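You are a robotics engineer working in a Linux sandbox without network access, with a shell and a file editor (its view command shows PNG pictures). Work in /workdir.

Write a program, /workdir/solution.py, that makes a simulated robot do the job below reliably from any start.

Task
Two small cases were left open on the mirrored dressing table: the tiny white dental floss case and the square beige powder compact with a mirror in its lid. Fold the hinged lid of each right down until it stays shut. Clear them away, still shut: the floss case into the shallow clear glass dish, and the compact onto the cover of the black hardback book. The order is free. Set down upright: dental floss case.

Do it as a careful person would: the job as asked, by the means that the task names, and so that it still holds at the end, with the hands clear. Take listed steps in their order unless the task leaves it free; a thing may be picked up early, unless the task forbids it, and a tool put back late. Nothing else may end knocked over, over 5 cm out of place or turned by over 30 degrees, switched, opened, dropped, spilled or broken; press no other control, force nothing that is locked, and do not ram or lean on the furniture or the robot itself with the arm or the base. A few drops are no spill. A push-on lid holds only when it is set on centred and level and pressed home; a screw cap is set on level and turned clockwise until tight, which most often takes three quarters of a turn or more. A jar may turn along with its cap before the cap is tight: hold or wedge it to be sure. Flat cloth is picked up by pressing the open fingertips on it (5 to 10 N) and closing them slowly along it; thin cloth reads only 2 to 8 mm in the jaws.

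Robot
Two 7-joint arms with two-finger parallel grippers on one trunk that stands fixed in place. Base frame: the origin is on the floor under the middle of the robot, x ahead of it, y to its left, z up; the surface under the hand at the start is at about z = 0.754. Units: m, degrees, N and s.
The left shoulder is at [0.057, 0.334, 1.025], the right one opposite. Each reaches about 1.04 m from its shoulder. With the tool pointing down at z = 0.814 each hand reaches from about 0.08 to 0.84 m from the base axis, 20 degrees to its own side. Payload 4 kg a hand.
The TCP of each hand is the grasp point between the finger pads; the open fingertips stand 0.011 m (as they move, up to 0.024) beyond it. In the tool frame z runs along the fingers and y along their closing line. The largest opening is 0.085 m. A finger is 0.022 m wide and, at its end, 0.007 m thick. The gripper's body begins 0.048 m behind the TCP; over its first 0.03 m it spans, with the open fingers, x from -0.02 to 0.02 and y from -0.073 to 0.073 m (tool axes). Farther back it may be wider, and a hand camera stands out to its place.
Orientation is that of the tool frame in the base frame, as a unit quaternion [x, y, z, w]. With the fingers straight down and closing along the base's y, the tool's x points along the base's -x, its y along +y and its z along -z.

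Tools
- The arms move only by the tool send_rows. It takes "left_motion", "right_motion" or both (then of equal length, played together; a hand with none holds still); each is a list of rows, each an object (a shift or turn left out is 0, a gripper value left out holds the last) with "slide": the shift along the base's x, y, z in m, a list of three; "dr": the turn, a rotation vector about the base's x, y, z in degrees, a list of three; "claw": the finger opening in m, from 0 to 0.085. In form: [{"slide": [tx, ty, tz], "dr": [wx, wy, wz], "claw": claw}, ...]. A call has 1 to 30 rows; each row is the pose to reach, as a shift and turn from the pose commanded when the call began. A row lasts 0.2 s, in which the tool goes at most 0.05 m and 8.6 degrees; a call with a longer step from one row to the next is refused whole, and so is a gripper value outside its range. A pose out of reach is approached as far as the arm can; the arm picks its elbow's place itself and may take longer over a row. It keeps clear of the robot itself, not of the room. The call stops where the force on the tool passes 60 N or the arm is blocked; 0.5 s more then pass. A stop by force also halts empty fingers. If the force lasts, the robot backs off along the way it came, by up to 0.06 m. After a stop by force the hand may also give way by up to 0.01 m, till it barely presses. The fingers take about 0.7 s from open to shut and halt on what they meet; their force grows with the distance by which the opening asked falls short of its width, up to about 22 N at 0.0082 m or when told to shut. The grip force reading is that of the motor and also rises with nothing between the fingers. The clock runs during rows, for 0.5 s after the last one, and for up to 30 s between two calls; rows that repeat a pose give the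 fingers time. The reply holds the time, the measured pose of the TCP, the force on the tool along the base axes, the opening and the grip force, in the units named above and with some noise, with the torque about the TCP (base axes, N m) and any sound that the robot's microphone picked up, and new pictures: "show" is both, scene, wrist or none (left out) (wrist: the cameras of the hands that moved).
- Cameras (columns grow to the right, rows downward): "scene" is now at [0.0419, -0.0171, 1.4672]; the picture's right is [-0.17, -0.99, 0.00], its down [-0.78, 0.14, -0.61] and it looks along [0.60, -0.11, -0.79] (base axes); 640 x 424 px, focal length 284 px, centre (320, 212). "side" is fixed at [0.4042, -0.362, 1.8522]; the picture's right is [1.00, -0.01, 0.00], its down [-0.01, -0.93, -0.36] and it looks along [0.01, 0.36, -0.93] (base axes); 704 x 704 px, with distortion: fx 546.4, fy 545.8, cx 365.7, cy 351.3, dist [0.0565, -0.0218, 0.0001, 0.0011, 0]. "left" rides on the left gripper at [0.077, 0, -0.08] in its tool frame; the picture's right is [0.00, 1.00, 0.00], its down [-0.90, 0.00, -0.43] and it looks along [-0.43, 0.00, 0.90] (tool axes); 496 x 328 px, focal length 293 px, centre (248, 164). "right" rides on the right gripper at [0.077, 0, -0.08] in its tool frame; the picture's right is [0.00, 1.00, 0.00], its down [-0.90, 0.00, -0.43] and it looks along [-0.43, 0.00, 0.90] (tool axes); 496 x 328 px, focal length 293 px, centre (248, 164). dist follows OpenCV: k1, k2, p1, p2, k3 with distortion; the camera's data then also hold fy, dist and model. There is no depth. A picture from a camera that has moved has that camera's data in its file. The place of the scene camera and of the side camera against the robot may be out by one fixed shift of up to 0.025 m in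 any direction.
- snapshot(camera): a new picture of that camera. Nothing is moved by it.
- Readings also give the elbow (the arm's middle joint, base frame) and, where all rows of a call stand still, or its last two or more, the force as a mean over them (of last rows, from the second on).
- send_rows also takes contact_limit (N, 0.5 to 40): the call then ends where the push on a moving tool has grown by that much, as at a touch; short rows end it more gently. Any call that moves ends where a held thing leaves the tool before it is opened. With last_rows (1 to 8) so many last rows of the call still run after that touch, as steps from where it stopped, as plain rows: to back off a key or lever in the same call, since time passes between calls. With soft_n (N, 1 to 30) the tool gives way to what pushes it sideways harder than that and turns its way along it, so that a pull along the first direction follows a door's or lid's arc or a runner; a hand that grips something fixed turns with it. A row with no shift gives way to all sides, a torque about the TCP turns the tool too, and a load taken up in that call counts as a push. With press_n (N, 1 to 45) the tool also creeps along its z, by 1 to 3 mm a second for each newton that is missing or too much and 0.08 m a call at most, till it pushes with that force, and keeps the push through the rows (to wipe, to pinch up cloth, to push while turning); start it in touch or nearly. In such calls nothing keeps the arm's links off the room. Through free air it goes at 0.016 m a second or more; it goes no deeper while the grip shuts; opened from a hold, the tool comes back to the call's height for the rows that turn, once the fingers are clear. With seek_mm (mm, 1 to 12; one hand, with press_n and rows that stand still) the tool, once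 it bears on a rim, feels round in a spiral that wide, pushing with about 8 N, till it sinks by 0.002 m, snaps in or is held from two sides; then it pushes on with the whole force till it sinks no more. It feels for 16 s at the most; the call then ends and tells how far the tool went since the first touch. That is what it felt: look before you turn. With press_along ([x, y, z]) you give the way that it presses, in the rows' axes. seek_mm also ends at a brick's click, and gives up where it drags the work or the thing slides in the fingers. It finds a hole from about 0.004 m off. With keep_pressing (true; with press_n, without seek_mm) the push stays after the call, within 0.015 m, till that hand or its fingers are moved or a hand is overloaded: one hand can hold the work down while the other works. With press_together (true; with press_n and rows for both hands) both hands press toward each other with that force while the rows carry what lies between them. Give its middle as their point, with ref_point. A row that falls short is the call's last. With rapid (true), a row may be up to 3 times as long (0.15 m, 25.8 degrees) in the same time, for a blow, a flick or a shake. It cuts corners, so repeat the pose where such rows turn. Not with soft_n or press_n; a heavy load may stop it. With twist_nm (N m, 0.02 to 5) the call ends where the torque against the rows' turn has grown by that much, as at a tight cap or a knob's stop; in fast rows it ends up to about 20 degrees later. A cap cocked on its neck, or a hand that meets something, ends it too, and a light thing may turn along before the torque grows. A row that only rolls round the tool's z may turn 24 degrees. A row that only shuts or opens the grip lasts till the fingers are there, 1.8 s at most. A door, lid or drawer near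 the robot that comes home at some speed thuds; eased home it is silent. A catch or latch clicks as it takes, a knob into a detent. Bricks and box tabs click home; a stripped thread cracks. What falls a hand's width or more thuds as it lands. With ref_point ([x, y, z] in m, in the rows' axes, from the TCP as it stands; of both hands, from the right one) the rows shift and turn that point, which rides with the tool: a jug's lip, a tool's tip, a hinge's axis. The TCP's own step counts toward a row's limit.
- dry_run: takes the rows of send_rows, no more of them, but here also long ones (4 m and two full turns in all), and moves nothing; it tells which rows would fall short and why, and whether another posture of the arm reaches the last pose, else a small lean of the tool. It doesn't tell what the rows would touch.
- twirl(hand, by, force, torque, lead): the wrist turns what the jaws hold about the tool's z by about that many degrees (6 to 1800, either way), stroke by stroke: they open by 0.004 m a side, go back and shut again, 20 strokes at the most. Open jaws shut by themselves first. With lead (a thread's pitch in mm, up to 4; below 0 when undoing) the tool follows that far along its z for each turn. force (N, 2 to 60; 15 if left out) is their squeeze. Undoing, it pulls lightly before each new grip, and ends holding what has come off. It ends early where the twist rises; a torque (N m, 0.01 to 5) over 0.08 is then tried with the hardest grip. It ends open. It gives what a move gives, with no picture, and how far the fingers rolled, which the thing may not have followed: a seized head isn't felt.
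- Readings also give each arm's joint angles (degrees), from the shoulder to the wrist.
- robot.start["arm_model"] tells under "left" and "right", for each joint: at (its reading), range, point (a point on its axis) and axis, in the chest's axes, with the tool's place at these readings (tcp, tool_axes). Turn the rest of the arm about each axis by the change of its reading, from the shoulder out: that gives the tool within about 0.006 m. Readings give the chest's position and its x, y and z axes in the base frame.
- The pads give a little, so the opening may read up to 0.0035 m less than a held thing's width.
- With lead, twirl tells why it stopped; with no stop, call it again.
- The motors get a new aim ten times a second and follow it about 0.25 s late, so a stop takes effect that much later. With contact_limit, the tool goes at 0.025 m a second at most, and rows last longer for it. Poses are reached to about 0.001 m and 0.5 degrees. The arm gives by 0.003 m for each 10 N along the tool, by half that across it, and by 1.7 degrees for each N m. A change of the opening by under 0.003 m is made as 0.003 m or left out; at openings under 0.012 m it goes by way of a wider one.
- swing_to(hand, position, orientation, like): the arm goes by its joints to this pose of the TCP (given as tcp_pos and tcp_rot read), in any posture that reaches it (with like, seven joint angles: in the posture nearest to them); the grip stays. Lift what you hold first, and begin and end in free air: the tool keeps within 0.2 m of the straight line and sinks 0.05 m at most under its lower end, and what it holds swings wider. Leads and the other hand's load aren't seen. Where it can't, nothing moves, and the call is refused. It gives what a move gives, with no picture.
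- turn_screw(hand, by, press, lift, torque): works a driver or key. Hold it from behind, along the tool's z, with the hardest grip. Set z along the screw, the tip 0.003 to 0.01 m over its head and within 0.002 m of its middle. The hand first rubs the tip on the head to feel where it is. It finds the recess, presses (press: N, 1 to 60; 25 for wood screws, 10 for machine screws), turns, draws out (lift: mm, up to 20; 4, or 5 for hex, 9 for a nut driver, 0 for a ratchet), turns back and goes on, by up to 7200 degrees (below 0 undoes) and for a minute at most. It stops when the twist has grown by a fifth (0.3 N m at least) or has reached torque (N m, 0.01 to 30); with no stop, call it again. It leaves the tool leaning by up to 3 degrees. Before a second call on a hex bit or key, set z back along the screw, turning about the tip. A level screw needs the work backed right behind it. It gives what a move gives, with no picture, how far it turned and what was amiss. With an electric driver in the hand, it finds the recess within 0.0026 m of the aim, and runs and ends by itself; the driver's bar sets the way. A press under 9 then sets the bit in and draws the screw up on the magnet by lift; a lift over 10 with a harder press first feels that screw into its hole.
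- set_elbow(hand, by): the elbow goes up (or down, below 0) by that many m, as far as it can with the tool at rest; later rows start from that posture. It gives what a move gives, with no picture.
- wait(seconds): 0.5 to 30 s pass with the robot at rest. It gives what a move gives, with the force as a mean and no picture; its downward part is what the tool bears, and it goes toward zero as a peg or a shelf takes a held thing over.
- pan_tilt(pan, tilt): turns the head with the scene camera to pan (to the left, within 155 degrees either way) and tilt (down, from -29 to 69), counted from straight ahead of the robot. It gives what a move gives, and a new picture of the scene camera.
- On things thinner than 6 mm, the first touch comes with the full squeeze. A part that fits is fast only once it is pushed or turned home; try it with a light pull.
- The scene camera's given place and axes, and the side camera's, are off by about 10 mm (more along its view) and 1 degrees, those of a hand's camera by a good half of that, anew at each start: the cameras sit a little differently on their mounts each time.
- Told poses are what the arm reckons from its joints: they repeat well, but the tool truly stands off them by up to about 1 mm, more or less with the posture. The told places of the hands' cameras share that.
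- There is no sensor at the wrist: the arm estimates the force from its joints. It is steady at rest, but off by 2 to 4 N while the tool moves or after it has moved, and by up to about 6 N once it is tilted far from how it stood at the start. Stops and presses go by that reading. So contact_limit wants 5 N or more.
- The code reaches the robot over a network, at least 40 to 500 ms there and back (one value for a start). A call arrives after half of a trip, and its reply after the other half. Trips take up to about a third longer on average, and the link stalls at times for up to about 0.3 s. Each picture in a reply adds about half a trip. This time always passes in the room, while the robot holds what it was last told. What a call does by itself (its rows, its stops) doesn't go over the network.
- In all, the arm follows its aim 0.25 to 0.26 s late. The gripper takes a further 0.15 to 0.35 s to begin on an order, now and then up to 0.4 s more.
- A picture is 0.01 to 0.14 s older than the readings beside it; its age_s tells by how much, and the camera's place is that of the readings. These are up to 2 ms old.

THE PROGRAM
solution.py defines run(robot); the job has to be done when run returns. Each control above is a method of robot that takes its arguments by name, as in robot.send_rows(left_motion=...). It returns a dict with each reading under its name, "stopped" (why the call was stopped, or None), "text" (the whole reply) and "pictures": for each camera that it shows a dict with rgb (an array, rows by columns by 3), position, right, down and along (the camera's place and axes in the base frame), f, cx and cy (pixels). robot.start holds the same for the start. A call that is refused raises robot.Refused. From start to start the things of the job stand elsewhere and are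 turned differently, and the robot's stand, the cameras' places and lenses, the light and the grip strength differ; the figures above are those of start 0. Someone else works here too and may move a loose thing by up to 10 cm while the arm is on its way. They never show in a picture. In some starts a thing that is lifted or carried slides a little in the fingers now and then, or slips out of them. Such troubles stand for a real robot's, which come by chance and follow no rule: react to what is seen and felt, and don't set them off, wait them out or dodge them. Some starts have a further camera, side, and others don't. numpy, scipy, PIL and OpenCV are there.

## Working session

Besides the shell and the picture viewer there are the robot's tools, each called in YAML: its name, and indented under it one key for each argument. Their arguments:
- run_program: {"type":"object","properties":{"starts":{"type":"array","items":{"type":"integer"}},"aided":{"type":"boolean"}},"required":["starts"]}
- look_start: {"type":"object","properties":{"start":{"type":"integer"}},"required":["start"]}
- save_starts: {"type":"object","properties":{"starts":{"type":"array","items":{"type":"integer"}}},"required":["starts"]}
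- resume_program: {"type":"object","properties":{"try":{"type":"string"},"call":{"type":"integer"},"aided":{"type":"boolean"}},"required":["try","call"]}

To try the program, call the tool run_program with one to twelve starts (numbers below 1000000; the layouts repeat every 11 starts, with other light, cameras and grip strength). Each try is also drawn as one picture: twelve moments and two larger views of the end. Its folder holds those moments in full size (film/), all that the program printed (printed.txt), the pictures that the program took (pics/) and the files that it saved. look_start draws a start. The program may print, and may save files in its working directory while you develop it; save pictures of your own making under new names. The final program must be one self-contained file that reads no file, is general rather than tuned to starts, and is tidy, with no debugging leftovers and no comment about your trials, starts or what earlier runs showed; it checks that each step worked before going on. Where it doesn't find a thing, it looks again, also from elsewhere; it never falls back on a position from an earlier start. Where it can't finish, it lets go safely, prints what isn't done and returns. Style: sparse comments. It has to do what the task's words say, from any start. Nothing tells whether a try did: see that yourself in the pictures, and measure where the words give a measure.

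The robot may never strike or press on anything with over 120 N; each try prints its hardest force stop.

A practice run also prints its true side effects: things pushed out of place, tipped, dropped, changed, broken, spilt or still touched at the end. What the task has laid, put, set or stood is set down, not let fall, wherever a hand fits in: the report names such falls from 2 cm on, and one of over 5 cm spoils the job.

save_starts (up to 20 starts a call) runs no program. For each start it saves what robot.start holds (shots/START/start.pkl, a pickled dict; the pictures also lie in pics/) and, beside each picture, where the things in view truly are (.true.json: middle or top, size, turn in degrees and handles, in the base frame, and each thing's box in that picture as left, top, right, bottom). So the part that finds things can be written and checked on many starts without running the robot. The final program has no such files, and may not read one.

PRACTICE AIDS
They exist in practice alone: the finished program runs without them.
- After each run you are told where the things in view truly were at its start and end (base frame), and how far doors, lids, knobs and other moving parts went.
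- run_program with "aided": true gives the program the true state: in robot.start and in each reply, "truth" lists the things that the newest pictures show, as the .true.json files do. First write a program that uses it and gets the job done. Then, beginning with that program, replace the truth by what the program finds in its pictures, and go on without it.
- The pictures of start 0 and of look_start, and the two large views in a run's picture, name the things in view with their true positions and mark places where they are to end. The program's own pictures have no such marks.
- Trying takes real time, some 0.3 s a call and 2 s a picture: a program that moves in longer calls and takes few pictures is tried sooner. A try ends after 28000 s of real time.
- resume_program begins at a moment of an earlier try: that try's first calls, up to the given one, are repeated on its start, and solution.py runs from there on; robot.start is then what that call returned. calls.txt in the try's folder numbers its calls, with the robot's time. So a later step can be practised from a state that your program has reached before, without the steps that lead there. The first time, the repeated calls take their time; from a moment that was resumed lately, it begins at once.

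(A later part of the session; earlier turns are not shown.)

```bash
cd /workdir; cat > tr.py <<'E'
import json,glob,pickle,sys
def truth(s):
    T={}
    for f in sorted(glob.glob(f'shots/{s}/pics/*.true.json')):
        cam=f.split('_')[-1].split('.')[0]
        for t in json.load(open(f))['things']:
            T.setdefault(t['name'],dict(t,cams=[]))['cams'].append(cam)
    return T
def start(s): return pickle.load(open(f'shots/{s}/start.pkl','rb'))
if __name__=='__main__':
  for s in range(20):
    T=truth(s); d=start(s)
    print('---',s,list(d['pictures']),d['left_tcp_pos'],d['right_tcp_pos'],d['head pan, tilt'],d['chest position'])
    for n in ['dental floss case','floss case lid','powder compact','powder compact lid','crystal dish','black hardback book','splash mask bottle']:
        t=T.get(n)
        if t: print('  ',n,{k:v for k,v in t.items() if k not in('name','box','moves','tilt')})
        else: print('  ',n,'NOT SEEN')
E
python3 tr.py
```

```text
--- 0 ['scene', 'right', 'left', 'side'] [0.4597, 0.2905, 1.0736] [0.4447, -0.1169, 1.0484] [-9.9, 52.3] [-0.0, -0.0001, 1.0248]
   dental floss case {'centre': [0.491, -0.154, 0.767], 'size': [0.034, 0.015, 0.027], 'yaw': 109.0, 'foot_top_z': [0.754, 0.781], 'cams': ['left', 'right', 'scene', 'side']}
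   floss case lid {'centre': [0.475, -0.16, 0.781], 'handles': [[0.473, -0.16, 0.789]], 'axis': [0.33, -0.94, 0.0], 'pivot': [0.484, -0.157, 0.775], 'now': 100.7, 'shut_open': [0.0, 115.0], 'cams': ['left', 'right', 'scene', 'side']}
   powder compact {'centre': [0.456, 0.354, 0.805], 'size': [0.068, 0.068, 0.011], 'yaw': 155.0, 'foot_top_z': [0.8, 0.811], 'cams': ['left', 'right', 'scene', 'side']}
   powder compact lid {'centre': [0.495, 0.336, 0.845], 'handles': [[0.501, 0.333, 0.881]], 'axis': [0.42, 0.91, 0.0], 'pivot': [0.487, 0.34, 0.811], 'now': 100.0, 'shut_open': [0.0, 125.0], 'cams': ['left', 'right', 'scene', 'side']}
   crystal dish {'centre': [0.57, -0.428, 0.816], 'size': [0.088, 0.086, 0.031], 'yaw': 104.0, 'foot_top_z': [0.8, 0.831], 'cams': ['left', 'right', 'scene', 'side']}
   black hardback book {'centre': [0.736, 0.339, 0.878], 'size': [0.139, 0.2, 0.013], 'yaw': 180.0, 'foot_top_z': [0.872, 0.885], 'cams': ['left', 'right', 'scene', 'side']}
   splash mask bottle {'centre': [0.585, 0.28, 0.867], 'size': [0.044, 0.044, 0.134], 'yaw': -150.0, 'foot_top_z': [0.8, 0.934], 'cams': ['left', 'right', 'scene', 'side']}
--- 1 ['scene', 'right', 'left', 'side'] [0.455, 0.297, 1.0606] [0.435, -0.149, 1.1057] [6.4, 49.9] [-0.0001, -0.0001, 1.0247]
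   dental floss case {'centre': [0.534, -0.17, 0.767], 'size': [0.034, 0.015, 0.027], 'yaw': -178.0, 'foot_top_z': [0.754, 0.781], 'cams': ['left', 'right', 'scene', 'side']}
   floss case lid {'centre': [0.534, -0.187, 0.781], 'handles': [[0.534, -0.189, 0.789]], 'axis': [1.0, 0.03, 0.0], 'pivot': [0.534, -0.178, 0.775], 'now': 100.7, 'shut_open': [0.0, 115.0], 'cams': ['left', 'right', 'scene', 'side']}
   powder compact {'centre': [0.55, 0.37, 0.805], 'size': [0.068, 0.068, 0.011], 'yaw': 177.0, 'foot_top_z': [0.8, 0.811], 'cams': ['left', 'right', 'scene', 'side']}
   powder compact lid {'centre': [0.593, 0.368, 0.845], 'handles': [[0.599, 0.367, 0.881]], 'axis': [0.05, 1.0, 0.0], 'pivot': [0.584, 0.368, 0.811], 'now': 100.0, 'shut_open': [0.0, 125.0], 'cams': ['left', 'right', 'scene', 'side']}
   crystal dish {'centre': [0.509, -0.394, 0.816], 'size': [0.088, 0.086, 0.031], 'yaw': 160.0, 'foot_top_z': [0.8, 0.831], 'cams': ['left', 'right', 'scene', 'side']}
   black hardback book {'centre': [0.787, 0.389, 0.878], 'size': [0.139, 0.2, 0.013], 'yaw': 180.0, 'foot_top_z': [0.872, 0.885], 'cams': ['left', 'right', 'scene', 'side']}
   splash mask bottle {'centre': [0.636, 0.33, 0.867], 'size': [0.044, 0.044, 0.134], 'yaw': -150.0, 'foot_top_z': [0.8, 0.934], 'cams': ['left', 'right', 'scene', 'side']}
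--- 2 ['scene', 'right', 'left', 'side'] [0.4859, 0.3391, 1.0767] [0.3733, -0.0494, 1.104] [5.1, 44.1] [-0.0, 0.0001, 1.0248]
   dental floss case {'centre': [0.511, -0.055, 0.767], 'size': [0.034, 0.015, 0.027], 'yaw': -1.0, 'foot_top_z': [0.754, 0.781], 'cams': ['left', 'right', 'scene', 'side']}
   floss case lid {'centre': [0.511, -0.038, 0.781], 'handles': [[0.511, -0.037, 0.789]], 'axis': [-1.0, 0.02, 0.0], 'pivot': [0.511, -0.047, 0.775], 'now': 100.7, 'shut_open': [0.0, 115.0], 'cams': ['left', 'right', 'scene', 'side']}
   powder compact {'centre': [0.509, 0.352, 0.805], 'size': [0.068, 0.068, 0.011], 'yaw': -129.0, 'foot_top_z': [0.8, 0.811], 'cams': ['left', 'right', 'scene', 'side']}
   powder compact lid {'centre': [0.536, 0.385, 0.845], 'handles': [[0.54, 0.39, 0.881]], 'axis': [-0.78, 0.63, 0.0], 'pivot': [0.531, 0.378, 0.811], 'now': 100.0, 'shut_open': [0.0, 125.0], 'cams': ['left', 'right', 'scene', 'side']}
   crystal dish {'centre': [0.577, -0.376, 0.816], 'size': [0.088, 0.086, 0.031], 'yaw': -41.0, 'foot_top_z': [0.8, 0.831], 'cams': ['left', 'right', 'scene', 'side']}
   black hardback book {'centre': [0.787, 0.389, 0.878], 'size': [0.139, 0.2, 0.013], 'yaw': 180.0, 'foot_top_z': [0.872, 0.885], 'cams': ['left', 'right', 'scene', 'side']}
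   splash mask bottle {'centre': [0.636, 0.33, 0.867], 'size': [0.044, 0.044, 0.134], 'yaw': -150.0, 'foot_top_z': [0.8, 0.934], 'cams': ['left', 'right', 'scene', 'side']}
--- 3 ['scene', 'right', 'left', 'side'] [0.4257, 0.3379, 1.0909] [0.4817, -0.5477, 1.0685] [11.3, 46.9] [-0.0001, -0.0001, 1.0248]
   dental floss case {'centre': [0.566, -0.061, 0.767], 'size': [0.034, 0.015, 0.027], 'yaw': 25.0, 'foot_top_z': [0.754, 0.781], 'cams': ['left', 'right', 'scene', 'side']}
   floss case lid {'centre': [0.559, -0.046, 0.781], 'handles': [[0.558, -0.044, 0.789]], 'axis': [-0.91, -0.42, 0.0], 'pivot': [0.563, -0.054, 0.775], 'now': 100.7, 'shut_open': [0.0, 115.0], 'cams': ['left', 'right', 'scene', 'side']}
   powder compact {'centre': [0.508, 0.448, 0.805], 'size': [0.068, 0.068, 0.011], 'yaw': 131.0, 'foot_top_z': [0.8, 0.811], 'cams': ['left', 'right', 'scene', 'side']}
   powder compact lid {'centre': [0.536, 0.415, 0.845], 'handles': [[0.54, 0.411, 0.881]], 'axis': [0.76, 0.65, 0.0], 'pivot': [0.53, 0.422, 0.811], 'now': 100.0, 'shut_open': [0.0, 125.0], 'cams': ['left', 'right', 'scene', 'side']}
   crystal dish {'centre': [0.663, -0.348, 0.816], 'size': [0.088, 0.086, 0.031], 'yaw': -5.0, 'foot_top_z': [0.8, 0.831], 'cams': ['left', 'right', 'scene', 'side']}
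   black hardback book {'centre': [0.787, 0.439, 0.878], 'size': [0.139, 0.2, 0.013], 'yaw': 180.0, 'foot_top_z': [0.872, 0.885], 'cams': ['left', 'right', 'scene', 'side']}
   splash mask bottle {'centre': [0.636, 0.38, 0.867], 'size': [0.044, 0.044, 0.134], 'yaw': -150.0, 'foot_top_z': [0.8, 0.934], 'cams': ['left', 'right', 'scene', 'side']}
--- 4 ['scene', 'right', 'left', 'side'] [0.4524, 0.301, 1.0424] [0.4366, -0.1431, 1.0884] [-3.4, 42.0] [-0.0, 0.0, 1.0248]
   dental floss case {'centre': [0.468, -0.224, 0.767], 'size': [0.034, 0.015, 0.027], 'yaw': 76.0, 'foot_top_z': [0.754, 0.781], 'cams': ['left', 'right', 'scene', 'side']}
   floss case lid {'centre': [0.451, -0.22, 0.781], 'handles': [[0.45, -0.22, 0.789]], 'axis': [-0.23, -0.97, 0.0], 'pivot': [0.46, -0.222, 0.775], 'now': 100.7, 'shut_open': [0.0, 115.0], 'cams': ['left', 'right', 'scene', 'side']}
   powder compact {'centre': [0.467, 0.364, 0.805], 'size': [0.068, 0.068, 0.011], 'yaw': 144.0, 'foot_top_z': [0.8, 0.811], 'cams': ['left', 'right', 'scene', 'side']}
   powder compact lid {'centre': [0.502, 0.339, 0.845], 'handles': [[0.507, 0.335, 0.881]], 'axis': [0.59, 0.81, 0.0], 'pivot': [0.495, 0.344, 0.811], 'now': 100.0, 'shut_open': [0.0, 125.0], 'cams': ['left', 'right', 'scene', 'side']}
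   crystal dish {'centre': [0.524, -0.379, 0.816], 'size': [0.088, 0.086, 0.031], 'yaw': 40.0, 'foot_top_z': [0.8, 0.831], 'cams': ['left', 'right', 'scene', 'side']}
   black hardback book {'centre': [0.737, 0.389, 0.878], 'size': [0.139, 0.2, 0.013], 'yaw': 180.0, 'foot_top_z': [0.872, 0.885], 'cams': ['left', 'right', 'scene', 'side']}
   splash mask bottle {'centre': [0.586, 0.33, 0.867], 'size': [0.044, 0.044, 0.134], 'yaw': -150.0, 'foot_top_z': [0.8, 0.934], 'cams': ['left', 'right', 'scene', 'side']}
--- 5 ['scene', 'right', 'left', 'side'] [0.4176, 0.1934, 1.0775] [0.4393, -0.1352, 1.0656] [-7.0, 49.5] [0.0, -0.0001, 1.0247]
   dental floss case {'centre': [0.507, -0.145, 0.767], 'size': [0.034, 0.015, 0.027], 'yaw': -168.0, 'foot_top_z': [0.754, 0.781], 'cams': ['left', 'right', 'scene', 'side']}
   floss case lid {'centre': [0.51, -0.162, 0.781], 'handles': [[0.511, -0.163, 0.789]], 'axis': [0.98, 0.2, 0.0], 'pivot': [0.509, -0.153, 0.775], 'now': 100.7, 'shut_open': [0.0, 115.0], 'cams': ['left', 'right', 'scene', 'side']}
   powder compact {'centre': [0.53, 0.325, 0.805], 'size': [0.068, 0.068, 0.011], 'yaw': 153.0, 'foot_top_z': [0.8, 0.811], 'cams': ['left', 'right', 'scene', 'side']}
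   powder compact lid {'centre': [0.568, 0.306, 0.845], 'handles': [[0.574, 0.303, 0.881]], 'axis': [0.45, 0.89, 0.0], 'pivot': [0.561, 0.309, 0.811], 'now': 100.0, 'shut_open': [0.0, 125.0], 'cams': ['left', 'right', 'scene', 'side']}
   crystal dish {'centre': [0.524, -0.432, 0.816], 'size': [0.088, 0.086, 0.031], 'yaw': -52.0, 'foot_top_z': [0.8, 0.831], 'cams': ['left', 'right', 'scene', 'side']}
   black hardback book {'centre': [0.787, 0.389, 0.878], 'size': [0.139, 0.2, 0.013], 'yaw': 180.0, 'foot_top_z': [0.872, 0.885], 'cams': ['left', 'right', 'scene', 'side']}
   splash mask bottle {'centre': [0.636, 0.33, 0.867], 'size': [0.044, 0.044, 0.134], 'yaw': -150.0, 'foot_top_z': [0.8, 0.934], 'cams': ['left', 'right', 'scene', 'side']}
--- 6 ['scene', 'right', 'left', 'side'] [0.4448, 0.3128, 1.1149] [0.445, -0.1152, 1.0349] [3.2, 44.2] [-0.0001, 0.0001, 1.0247]
   dental floss case {'centre': [0.527, -0.104, 0.767], 'size': [0.034, 0.015, 0.027], 'yaw': -4.0, 'foot_top_z': [0.754, 0.781], 'cams': ['left', 'right', 'scene', 'side']}
   floss case lid {'centre': [0.528, -0.087, 0.781], 'handles': [[0.528, -0.086, 0.789]], 'axis': [-1.0, 0.08, 0.0], 'pivot': [0.528, -0.096, 0.775], 'now': 100.7, 'shut_open': [0.0, 115.0], 'cams': ['left', 'right', 'scene', 'side']}
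   powder compact {'centre': [0.49, 0.346, 0.805], 'size': [0.068, 0.068, 0.011], 'yaw': -131.0, 'foot_top_z': [0.8, 0.811], 'cams': ['left', 'right', 'scene', 'side']}
   powder compact lid {'centre': [0.518, 0.378, 0.845], 'handles': [[0.522, 0.383, 0.881]], 'axis': [-0.75, 0.66, 0.0], 'pivot': [0.512, 0.372, 0.811], 'now': 100.0, 'shut_open': [0.0, 125.0], 'cams': ['left', 'right', 'scene', 'side']}
   crystal dish {'centre': [0.498, -0.436, 0.816], 'size': [0.088, 0.086, 0.031], 'yaw': -178.0, 'foot_top_z': [0.8, 0.831], 'cams': ['left', 'right', 'scene', 'side']}
   black hardback book {'centre': [0.736, 0.39, 0.878], 'size': [0.139, 0.2, 0.013], 'yaw': 180.0, 'foot_top_z': [0.872, 0.885], 'cams': ['left', 'right', 'scene', 'side']}
   splash mask bottle {'centre': [0.585, 0.33, 0.867], 'size': [0.044, 0.044, 0.134], 'yaw': -150.0, 'foot_top_z': [0.8, 0.934], 'cams': ['left', 'right', 'scene', 'side']}
--- 7 ['scene', 'right', 'left', 'side'] [0.4013, 0.225, 1.1125] [0.5158, -0.1712, 1.0434] [-6.3, 56.0] [0.0, 0.0001, 1.0247]
   dental floss case {'centre': [0.516, -0.177, 0.767], 'size': [0.034, 0.015, 0.027], 'yaw': 44.0, 'foot_top_z': [0.754, 0.781], 'cams': ['left', 'right', 'scene', 'side']}
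   floss case lid {'centre': [0.504, -0.165, 0.781], 'handles': [[0.503, -0.164, 0.789]], 'axis': [-0.72, -0.69, 0.0], 'pivot': [0.511, -0.172, 0.775], 'now': 100.7, 'shut_open': [0.0, 115.0], 'cams': ['left', 'right', 'scene', 'side']}
   powder compact {'centre': [0.537, 0.293, 0.805], 'size': [0.068, 0.068, 0.011], 'yaw': 169.0, 'foot_top_z': [0.8, 0.811], 'cams': ['left', 'right', 'scene', 'side']}
   powder compact lid {'centre': [0.579, 0.285, 0.845], 'handles': [[0.585, 0.284, 0.881]], 'axis': [0.18, 0.98, 0.0], 'pivot': [0.571, 0.287, 0.811], 'now': 100.0, 'shut_open': [0.0, 125.0], 'cams': ['left', 'right', 'scene', 'side']}
   crystal dish {'centre': [0.504, -0.557, 0.816], 'size': [0.088, 0.086, 0.031], 'yaw': -105.0, 'foot_top_z': [0.8, 0.831], 'cams': ['left', 'right', 'scene', 'side']}
   black hardback book {'centre': [0.786, 0.339, 0.878], 'size': [0.139, 0.2, 0.013], 'yaw': 180.0, 'foot_top_z': [0.872, 0.885], 'cams': ['left', 'right', 'scene', 'side']}
   splash mask bottle {'centre': [0.635, 0.28, 0.867], 'size': [0.044, 0.044, 0.134], 'yaw': -150.0, 'foot_top_z': [0.8, 0.934], 'cams': ['left', 'right', 'scene', 'side']}
--- 8 ['scene', 'right', 'left', 'side'] [0.4151, 0.1983, 1.1124] [0.4495, -0.1, 1.0404] [0.9, 53.3] [0.0001, -0.0001, 1.0247]
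   dental floss case {'centre': [0.542, -0.147, 0.767], 'size': [0.034, 0.015, 0.027], 'yaw': -3.0, 'foot_top_z': [0.754, 0.781], 'cams': ['left', 'right', 'scene', 'side']}
   floss case lid {'centre': [0.543, -0.13, 0.781], 'handles': [[0.543, -0.129, 0.789]], 'axis': [-1.0, 0.05, 0.0], 'pivot': [0.542, -0.139, 0.775], 'now': 100.7, 'shut_open': [0.0, 115.0], 'cams': ['left', 'right', 'scene', 'side']}
   powder compact {'centre': [0.545, 0.334, 0.805], 'size': [0.068, 0.068, 0.011], 'yaw': 124.0, 'foot_top_z': [0.8, 0.811], 'cams': ['left', 'right', 'scene', 'side']}
   powder compact lid {'centre': [0.569, 0.299, 0.845], 'handles': [[0.573, 0.294, 0.881]], 'axis': [0.83, 0.56, 0.0], 'pivot': [0.564, 0.306, 0.811], 'now': 100.0, 'shut_open': [0.0, 125.0], 'cams': ['left', 'right', 'scene', 'side']}
   crystal dish {'centre': [0.501, -0.45, 0.816], 'size': [0.088, 0.086, 0.031], 'yaw': -91.0, 'foot_top_z': [0.8, 0.831], 'cams': ['left', 'right', 'scene', 'side']}
   black hardback book {'centre': [0.786, 0.39, 0.878], 'size': [0.139, 0.2, 0.013], 'yaw': 180.0, 'foot_top_z': [0.872, 0.885], 'cams': ['left', 'right', 'scene', 'side']}
   splash mask bottle {'centre': [0.635, 0.33, 0.867], 'size': [0.044, 0.044, 0.134], 'yaw': -150.0, 'foot_top_z': [0.8, 0.934], 'cams': ['left', 'right', 'scene', 'side']}
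--- 9 ['scene', 'right', 'left', 'side'] [0.4984, 0.2167, 1.0619] [0.4104, -0.2072, 1.1] [-3.6, 57.7] [0.0001, 0.0001, 1.0248]
   dental floss case {'centre': [0.494, -0.285, 0.767], 'size': [0.034, 0.015, 0.027], 'yaw': 94.0, 'foot_top_z': [0.754, 0.781], 'cams': ['left', 'right', 'scene', 'side']}
   floss case lid {'centre': [0.477, -0.286, 0.781], 'handles': [[0.475, -0.286, 0.789]], 'axis': [0.07, -1.0, 0.0], 'pivot': [0.486, -0.286, 0.775], 'now': 100.7, 'shut_open': [0.0, 115.0], 'cams': ['left', 'right', 'scene', 'side']}
   powder compact {'centre': [0.465, 0.26, 0.805], 'size': [0.068, 0.068, 0.011], 'yaw': 111.0, 'foot_top_z': [0.8, 0.811], 'cams': ['left', 'right', 'scene', 'side']}
   powder compact lid {'centre': [0.48, 0.22, 0.845], 'handles': [[0.483, 0.214, 0.881]], 'axis': [0.93, 0.36, 0.0], 'pivot': [0.477, 0.228, 0.811], 'now': 100.0, 'shut_open': [0.0, 125.0], 'cams': ['left', 'right', 'scene', 'side']}
   crystal dish {'centre': [0.496, -0.521, 0.816], 'size': [0.088, 0.086, 0.031], 'yaw': 1.0, 'foot_top_z': [0.8, 0.831], 'cams': ['left', 'right', 'scene', 'side']}
   black hardback book {'centre': [0.736, 0.339, 0.878], 'size': [0.139, 0.2, 0.013], 'yaw': 180.0, 'foot_top_z': [0.872, 0.885], 'cams': ['left', 'right', 'scene', 'side']}
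   splash mask bottle {'centre': [0.585, 0.28, 0.867], 'size': [0.044, 0.044, 0.134], 'yaw': -150.0, 'foot_top_z': [0.8, 0.934], 'cams': ['left', 'right', 'scene', 'side']}
--- 10 ['scene', 'right', 'left', 'side'] [0.4144, 0.1987, 1.0868] [0.4292, -0.1646, 1.1275] [-6.7, 46.2] [-0.0001, -0.0001, 1.0249]
   dental floss case {'centre': [0.504, -0.167, 0.767], 'size': [0.034, 0.015, 0.027], 'yaw': -80.0, 'foot_top_z': [0.754, 0.781], 'cams': ['left', 'right', 'scene', 'side']}
   floss case lid {'centre': [0.521, -0.164, 0.781], 'handles': [[0.522, -0.164, 0.789]], 'axis': [-0.17, 0.99, 0.0], 'pivot': [0.512, -0.166, 0.775], 'now': 100.7, 'shut_open': [0.0, 115.0], 'cams': ['left', 'right', 'scene', 'side']}
   powder compact {'centre': [0.473, 0.365, 0.805], 'size': [0.068, 0.068, 0.011], 'yaw': -137.0, 'foot_top_z': [0.8, 0.811], 'cams': ['left', 'right', 'scene', 'side']}
   powder compact lid {'centre': [0.504, 0.394, 0.845], 'handles': [[0.509, 0.398, 0.881]], 'axis': [-0.68, 0.73, 0.0], 'pivot': [0.498, 0.388, 0.811], 'now': 100.0, 'shut_open': [0.0, 125.0], 'cams': ['left', 'right', 'scene', 'side']}
   crystal dish {'centre': [0.489, -0.455, 0.816], 'size': [0.088, 0.086, 0.031], 'yaw': 28.0, 'foot_top_z': [0.8, 0.831], 'cams': ['left', 'right', 'scene', 'side']}
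   black hardback book {'centre': [0.736, 0.339, 0.878], 'size': [0.139, 0.2, 0.013], 'yaw': 180.0, 'foot_top_z': [0.872, 0.885], 'cams': ['left', 'right', 'scene', 'side']}
   splash mask bottle {'centre': [0.585, 0.28, 0.867], 'size': [0.044, 0.044, 0.134], 'yaw': -150.0, 'foot_top_z': [0.8, 0.934], 'cams': ['left', 'right', 'scene', 'side']}
--- 11 ['scene', 'right', 'left', 'side'] [0.4442, 0.3129, 1.1052] [0.4439, -0.1186, 1.0506] [-7.1, 53.8] [0.0001, 0.0001, 1.0249]
   dental floss case {'centre': [0.491, -0.154, 0.767], 'size': [0.034, 0.015, 0.027], 'yaw': 109.0, 'foot_top_z': [0.754, 0.781], 'cams': ['left', 'right', 'scene', 'side']}
   floss case lid {'centre': [0.475, -0.16, 0.781], 'handles': [[0.473, -0.16, 0.789]], 'axis': [0.33, -0.94, 0.0], 'pivot': [0.484, -0.157, 0.775], 'now': 100.7, 'shut_open': [0.0, 115.0], 'cams': ['left', 'right', 'scene', 'side']}
   powder compact {'centre': [0.456, 0.354, 0.805], 'size': [0.068, 0.068, 0.011], 'yaw': 155.0, 'foot_top_z': [0.8, 0.811], 'cams': ['left', 'right', 'scene', 'side']}
   powder compact lid {'centre': [0.495, 0.336, 0.845], 'handles': [[0.501, 0.333, 0.881]], 'axis': [0.42, 0.91, 0.0], 'pivot': [0.487, 0.34, 0.811], 'now': 100.0, 'shut_open': [0.0, 125.0], 'cams': ['left', 'right', 'scene', 'side']}
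   crystal dish {'centre': [0.57, -0.428, 0.816], 'size': [0.088, 0.086, 0.031], 'yaw': 104.0, 'foot_top_z': [0.8, 0.831], 'cams': ['left', 'right', 'scene', 'side']}
   black hardback book {'centre': [0.736, 0.339, 0.878], 'size': [0.139, 0.2, 0.013], 'yaw': 180.0, 'foot_top_z': [0.872, 0.885], 'cams': ['left', 'right', 'scene', 'side']}
   splash mask bottle {'centre': [0.585, 0.28, 0.867], 'size': [0.044, 0.044, 0.134], 'yaw': -150.0, 'foot_top_z': [0.8, 0.934], 'cams': ['left', 'right', 'scene', 'side']}
--- 12 ['scene', 'right', 'left', 'side'] [0.5161, 0.3556, 1.0256] [0.4386, -0.1393, 1.1179] [-0.6, 52.9] [-0.0001, -0.0001, 1.0248]
   dental floss case {'centre': [0.534, -0.17, 0.767], 'size': [0.034, 0.015, 0.027], 'yaw': -178.0, 'foot_top_z': [0.754, 0.781], 'cams': ['left', 'right', 'scene', 'side']}
   floss case lid {'centre': [0.534, -0.187, 0.781], 'handles': [[0.534, -0.189, 0.789]], 'axis': [1.0, 0.03, 0.0], 'pivot': [0.534, -0.178, 0.775], 'now': 100.7, 'shut_open': [0.0, 115.0], 'cams': ['left', 'right', 'scene', 'side']}
   powder compact {'centre': [0.55, 0.37, 0.805], 'size': [0.068, 0.068, 0.011], 'yaw': 177.0, 'foot_top_z': [0.8, 0.811], 'cams': ['left', 'right', 'scene', 'side']}
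   powder compact lid {'centre': [0.593, 0.368, 0.845], 'handles': [[0.599, 0.367, 0.881]], 'axis': [0.05, 1.0, 0.0], 'pivot': [0.584, 0.368, 0.811], 'now': 100.0, 'shut_open': [0.0, 125.0], 'cams': ['left', 'right', 'scene', 'side']}
   crystal dish {'centre': [0.509, -0.394, 0.816], 'size': [0.088, 0.086, 0.031], 'yaw': 160.0, 'foot_top_z': [0.8, 0.831], 'cams': ['left', 'right', 'scene', 'side']}
   black hardback book {'centre': [0.787, 0.389, 0.878], 'size': [0.139, 0.2, 0.013], 'yaw': 180.0, 'foot_top_z': [0.872, 0.885], 'cams': ['left', 'right', 'scene', 'side']}
   splash mask bottle {'centre': [0.636, 0.33, 0.867], 'size': [0.044, 0.044, 0.134], 'yaw': -150.0, 'foot_top_z': [0.8, 0.934], 'cams': ['left', 'right', 'scene', 'side']}
--- 13 ['scene', 'right', 'left', 'side'] [0.5204, 0.3087, 1.0495] [0.5236, -0.143, 1.0322] [-3.4, 51.6] [-0.0, 0.0001, 1.0249]
   dental floss case {'centre': [0.511, -0.055, 0.767], 'size': [0.034, 0.015, 0.027], 'yaw': -1.0, 'foot_top_z': [0.754, 0.781], 'cams': ['left', 'right', 'scene', 'side']}
   floss case lid {'centre': [0.511, -0.038, 0.781], 'handles': [[0.511, -0.037, 0.789]], 'axis': [-1.0, 0.02, 0.0], 'pivot': [0.511, -0.047, 0.775], 'now': 100.7, 'shut_open': [0.0, 115.0], 'cams': ['left', 'right', 'scene', 'side']}
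   powder compact {'centre': [0.509, 0.352, 0.805], 'size': [0.068, 0.068, 0.011], 'yaw': -129.0, 'foot_top_z': [0.8, 0.811], 'cams': ['left', 'right', 'scene', 'side']}
   powder compact lid {'centre': [0.536, 0.385, 0.845], 'handles': [[0.54, 0.39, 0.881]], 'axis': [-0.78, 0.63, 0.0], 'pivot': [0.531, 0.378, 0.811], 'now': 100.0, 'shut_open': [0.0, 125.0], 'cams': ['left', 'right', 'scene', 'side']}
   crystal dish {'centre': [0.577, -0.376, 0.816], 'size': [0.088, 0.086, 0.031], 'yaw': -41.0, 'foot_top_z': [0.8, 0.831], 'cams': ['left', 'right', 'scene', 'side']}
   black hardback book {'centre': [0.787, 0.389, 0.878], 'size': [0.139, 0.2, 0.013], 'yaw': 180.0, 'foot_top_z': [0.872, 0.885], 'cams': ['left', 'right', 'scene', 'side']}
   splash mask bottle {'centre': [0.636, 0.33, 0.867], 'size': [0.044, 0.044, 0.134], 'yaw': -150.0, 'foot_top_z': [0.8, 0.934], 'cams': ['left', 'right', 'scene', 'side']}
--- 14 ['scene', 'right', 'left', 'side'] [0.5074, 0.4123, 1.0447] [0.3758, -0.0161, 1.1292] [14.0, 47.0] [0.0001, -0.0002, 1.0246]
   dental floss case {'centre': [0.566, -0.061, 0.767], 'size': [0.034, 0.015, 0.027], 'yaw': 25.0, 'foot_top_z': [0.754, 0.781], 'cams': ['left', 'right', 'scene', 'side']}
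   floss case lid {'centre': [0.559, -0.046, 0.781], 'handles': [[0.558, -0.044, 0.789]], 'axis': [-0.91, -0.42, 0.0], 'pivot': [0.563, -0.054, 0.775], 'now': 100.7, 'shut_open': [0.0, 115.0], 'cams': ['left', 'right', 'scene', 'side']}
   powder compact {'centre': [0.508, 0.448, 0.805], 'size': [0.068, 0.068, 0.011], 'yaw': 131.0, 'foot_top_z': [0.8, 0.811], 'cams': ['left', 'right', 'scene', 'side']}
   powder compact lid {'centre': [0.536, 0.415, 0.845], 'handles': [[0.54, 0.411, 0.881]], 'axis': [0.76, 0.65, 0.0], 'pivot': [0.53, 0.422, 0.811], 'now': 100.0, 'shut_open': [0.0, 125.0], 'cams': ['left', 'right', 'scene', 'side']}
   crystal dish {'centre': [0.663, -0.348, 0.816], 'size': [0.088, 0.086, 0.031], 'yaw': -5.0, 'foot_top_z': [0.8, 0.831], 'cams': ['left', 'right', 'scene', 'side']}
   black hardback book {'centre': [0.787, 0.439, 0.878], 'size': [0.139, 0.2, 0.013], 'yaw': 180.0, 'foot_top_z': [0.872, 0.885], 'cams': ['left', 'right', 'scene', 'side']}
   splash mask bottle {'centre': [0.636, 0.38, 0.867], 'size': [0.044, 0.044, 0.134], 'yaw': -150.0, 'foot_top_z': [0.8, 0.934], 'cams': ['left', 'right', 'scene', 'side']}
--- 15 ['scene', 'right', 'left', 'side'] [0.4119, 0.2045, 1.1017] [0.44, -0.1334, 1.0772] [-0.4, 54.7] [-0.0001, 0.0001, 1.0249]
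   dental floss case {'centre': [0.468, -0.224, 0.767], 'size': [0.034, 0.015, 0.027], 'yaw': 76.0, 'foot_top_z': [0.754, 0.781], 'cams': ['left', 'right', 'scene', 'side']}
   floss case lid {'centre': [0.451, -0.22, 0.781], 'handles': [[0.45, -0.22, 0.789]], 'axis': [-0.23, -0.97, 0.0], 'pivot': [0.46, -0.222, 0.775], 'now': 100.7, 'shut_open': [0.0, 115.0], 'cams': ['left', 'right', 'scene', 'side']}
   powder compact {'centre': [0.467, 0.364, 0.805], 'size': [0.068, 0.068, 0.011], 'yaw': 144.0, 'foot_top_z': [0.8, 0.811], 'cams': ['left', 'right', 'scene', 'side']}
   powder compact lid {'centre': [0.502, 0.339, 0.845], 'handles': [[0.507, 0.335, 0.881]], 'axis': [0.59, 0.81, 0.0], 'pivot': [0.495, 0.344, 0.811], 'now': 100.0, 'shut_open': [0.0, 125.0], 'cams': ['left', 'right', 'scene', 'side']}
   crystal dish {'centre': [0.524, -0.379, 0.816], 'size': [0.088, 0.086, 0.031], 'yaw': 40.0, 'foot_top_z': [0.8, 0.831], 'cams': ['left', 'right', 'scene', 'side']}
   black hardback book {'centre': [0.737, 0.389, 0.878], 'size': [0.139, 0.2, 0.013], 'yaw': 180.0, 'foot_top_z': [0.872, 0.885], 'cams': ['left', 'right', 'scene', 'side']}
   splash mask bottle {'centre': [0.586, 0.33, 0.867], 'size': [0.044, 0.044, 0.134], 'yaw': -150.0, 'foot_top_z': [0.8, 0.934], 'cams': ['left', 'right', 'scene', 'side']}
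--- 16 ['scene', 'right', 'left', 'side'] [0.3979, 0.2294, 1.126] [0.4479, -0.1033, 1.0598] [-5.4, 56.8] [0.0001, -0.0, 1.0247]
   dental floss case {'centre': [0.507, -0.145, 0.767], 'size': [0.034, 0.015, 0.027], 'yaw': -168.0, 'foot_top_z': [0.754, 0.781], 'cams': ['left', 'right', 'scene', 'side']}
   floss case lid {'centre': [0.51, -0.162, 0.781], 'handles': [[0.511, -0.163, 0.789]], 'axis': [0.98, 0.2, 0.0], 'pivot': [0.509, -0.153, 0.775], 'now': 100.7, 'shut_open': [0.0, 115.0], 'cams': ['left', 'right', 'scene', 'side']}
   powder compact {'centre': [0.53, 0.325, 0.805], 'size': [0.068, 0.068, 0.011], 'yaw': 153.0, 'foot_top_z': [0.8, 0.811], 'cams': ['left', 'right', 'scene', 'side']}
   powder compact lid {'centre': [0.568, 0.306, 0.845], 'handles': [[0.574, 0.303, 0.881]], 'axis': [0.45, 0.89, 0.0], 'pivot': [0.561, 0.309, 0.811], 'now': 100.0, 'shut_open': [0.0, 125.0], 'cams': ['left', 'right', 'scene', 'side']}
   crystal dish {'centre': [0.524, -0.432, 0.816], 'size': [0.088, 0.086, 0.031], 'yaw': -52.0, 'foot_top_z': [0.8, 0.831], 'cams': ['left', 'right', 'scene', 'side']}
   black hardback book {'centre': [0.787, 0.389, 0.878], 'size': [0.139, 0.2, 0.013], 'yaw': 180.0, 'foot_top_z': [0.872, 0.885], 'cams': ['left', 'right', 'scene', 'side']}
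   splash mask bottle {'centre': [0.636, 0.33, 0.867], 'size': [0.044, 0.044, 0.134], 'yaw': -150.0, 'foot_top_z': [0.8, 0.934], 'cams': ['left', 'right', 'scene', 'side']}
--- 17 ['scene', 'right', 'left', 'side'] [0.5053, 0.3694, 1.0203] [0.455, -0.0685, 1.0514] [-1.0, 40.7] [-0.0, 0.0001, 1.0247]
   dental floss case {'centre': [0.527, -0.104, 0.767], 'size': [0.034, 0.015, 0.027], 'yaw': -4.0, 'foot_top_z': [0.754, 0.781], 'cams': ['left', 'right', 'scene', 'side']}
   floss case lid {'centre': [0.528, -0.087, 0.781], 'handles': [[0.528, -0.086, 0.789]], 'axis': [-1.0, 0.08, 0.0], 'pivot': [0.528, -0.096, 0.775], 'now': 100.7, 'shut_open': [0.0, 115.0], 'cams': ['left', 'right', 'scene', 'side']}
   powder compact {'centre': [0.49, 0.346, 0.805], 'size': [0.068, 0.068, 0.011], 'yaw': -131.0, 'foot_top_z': [0.8, 0.811], 'cams': ['left', 'right', 'scene', 'side']}
   powder compact lid {'centre': [0.518, 0.378, 0.845], 'handles': [[0.522, 0.383, 0.881]], 'axis': [-0.75, 0.66, 0.0], 'pivot': [0.513, 0.371, 0.811], 'now': 100.0, 'shut_open': [0.0, 125.0], 'cams': ['left', 'right', 'scene', 'side']}
   crystal dish {'centre': [0.498, -0.436, 0.816], 'size': [0.088, 0.086, 0.031], 'yaw': -178.0, 'foot_top_z': [0.8, 0.831], 'cams': ['left', 'right', 'scene', 'side']}
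   black hardback book {'centre': [0.737, 0.389, 0.878], 'size': [0.139, 0.2, 0.013], 'yaw': 180.0, 'foot_top_z': [0.872, 0.885], 'cams': ['left', 'right', 'scene', 'side']}
   splash mask bottle {'centre': [0.586, 0.33, 0.867], 'size': [0.044, 0.044, 0.134], 'yaw': -150.0, 'foot_top_z': [0.8, 0.934], 'cams': ['left', 'right', 'scene', 'side']}
--- 18 ['scene', 'right', 'left', 'side'] [0.3959, 0.2339, 1.1133] [0.4915, -0.2338, 1.037] [-13.9, 50.8] [0.0, 0.0, 1.0248]
   dental floss case {'centre': [0.516, -0.177, 0.767], 'size': [0.034, 0.015, 0.027], 'yaw': 44.0, 'foot_top_z': [0.754, 0.781], 'cams': ['left', 'right', 'scene', 'side']}
   floss case lid {'centre': [0.504, -0.165, 0.781], 'handles': [[0.503, -0.164, 0.789]], 'axis': [-0.72, -0.69, 0.0], 'pivot': [0.511, -0.172, 0.775], 'now': 100.7, 'shut_open': [0.0, 115.0], 'cams': ['left', 'right', 'scene', 'side']}
   powder compact {'centre': [0.537, 0.293, 0.805], 'size': [0.068, 0.068, 0.011], 'yaw': 169.0, 'foot_top_z': [0.8, 0.811], 'cams': ['left', 'right', 'scene', 'side']}
   powder compact lid {'centre': [0.579, 0.285, 0.845], 'handles': [[0.585, 0.284, 0.881]], 'axis': [0.18, 0.98, 0.0], 'pivot': [0.571, 0.287, 0.811], 'now': 100.0, 'shut_open': [0.0, 125.0], 'cams': ['left', 'right', 'scene', 'side']}
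   crystal dish {'centre': [0.504, -0.557, 0.816], 'size': [0.088, 0.086, 0.031], 'yaw': -105.0, 'foot_top_z': [0.8, 0.831], 'cams': ['left', 'right', 'scene', 'side']}
   black hardback book {'centre': [0.786, 0.339, 0.878], 'size': [0.139, 0.2, 0.013], 'yaw': 180.0, 'foot_top_z': [0.872, 0.885], 'cams': ['left', 'right', 'scene', 'side']}
   splash mask bottle {'centre': [0.635, 0.28, 0.867], 'size': [0.044, 0.044, 0.134], 'yaw': -150.0, 'foot_top_z': [0.8, 0.934], 'cams': ['left', 'right', 'scene', 'side']}
--- 19 ['scene', 'right', 'left', 'side'] [0.4064, 0.2146, 1.092] [0.4337, -0.1536, 1.0504] [0.6, 52.9] [-0.0001, -0.0001, 1.0248]
   dental floss case {'centre': [0.542, -0.147, 0.767], 'size': [0.034, 0.015, 0.027], 'yaw': -3.0, 'foot_top_z': [0.754, 0.781], 'cams': ['left', 'right', 'scene', 'side']}
   floss case lid {'centre': [0.543, -0.13, 0.781], 'handles': [[0.543, -0.129, 0.789]], 'axis': [-1.0, 0.05, 0.0], 'pivot': [0.542, -0.139, 0.775], 'now': 100.7, 'shut_open': [0.0, 115.0], 'cams': ['left', 'right', 'scene', 'side']}
   powder compact {'centre': [0.545, 0.334, 0.805], 'size': [0.068, 0.068, 0.011], 'yaw': 124.0, 'foot_top_z': [0.8, 0.811], 'cams': ['left', 'right', 'scene', 'side']}
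   powder compact lid {'centre': [0.569, 0.299, 0.845], 'handles': [[0.573, 0.293, 0.881]], 'axis': [0.83, 0.56, 0.0], 'pivot': [0.564, 0.306, 0.811], 'now': 100.0, 'shut_open': [0.0, 125.0], 'cams': ['left', 'right', 'scene', 'side']}
   crystal dish {'centre': [0.501, -0.45, 0.816], 'size': [0.088, 0.086, 0.031], 'yaw': -91.0, 'foot_top_z': [0.8, 0.831], 'cams': ['left', 'right', 'scene', 'side']}
   black hardback book {'centre': [0.787, 0.389, 0.878], 'size': [0.139, 0.2, 0.013], 'yaw': 180.0, 'foot_top_z': [0.872, 0.885], 'cams': ['left', 'right', 'scene', 'side']}
   splash mask bottle {'centre': [0.636, 0.33, 0.867], 'size': [0.044, 0.044, 0.134], 'yaw': -150.0, 'foot_top_z': [0.8, 0.934], 'cams': ['left', 'right', 'scene', 'side']}
```

```bash
cd /workdir; mkdir -p v; cat > mk.py <<'E'
import cv2,numpy as np
from tr import *
def sheet(ims,cols,name):
    h=max(i.shape[0] for i in ims); w=max(i.shape[1] for i in ims)
    rows=(len(ims)+cols-1)//cols
    S=np.zeros((rows*h,cols*w,3),np.uint8)
    for k,i in enumerate(ims):
        S[k//cols*h:k//cols*h+i.shape[0],k%cols*w:k%cols*w+i.shape[1]]=i
    cv2.imwrite(name,S[...,::-1])
if __name__=='__main__':
  for cam in ['left','right','scene']:
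    sheet([start(s)['pictures'][cam]['rgb'] for s in range(12)],3,f'v/{cam}.png')
  sheet([start(s)['pictures']['side']['rgb'][100:,300:] for s in range(8)],4,f'v/side.png')
E
python3 mk.py
```

```text
(no output)
```

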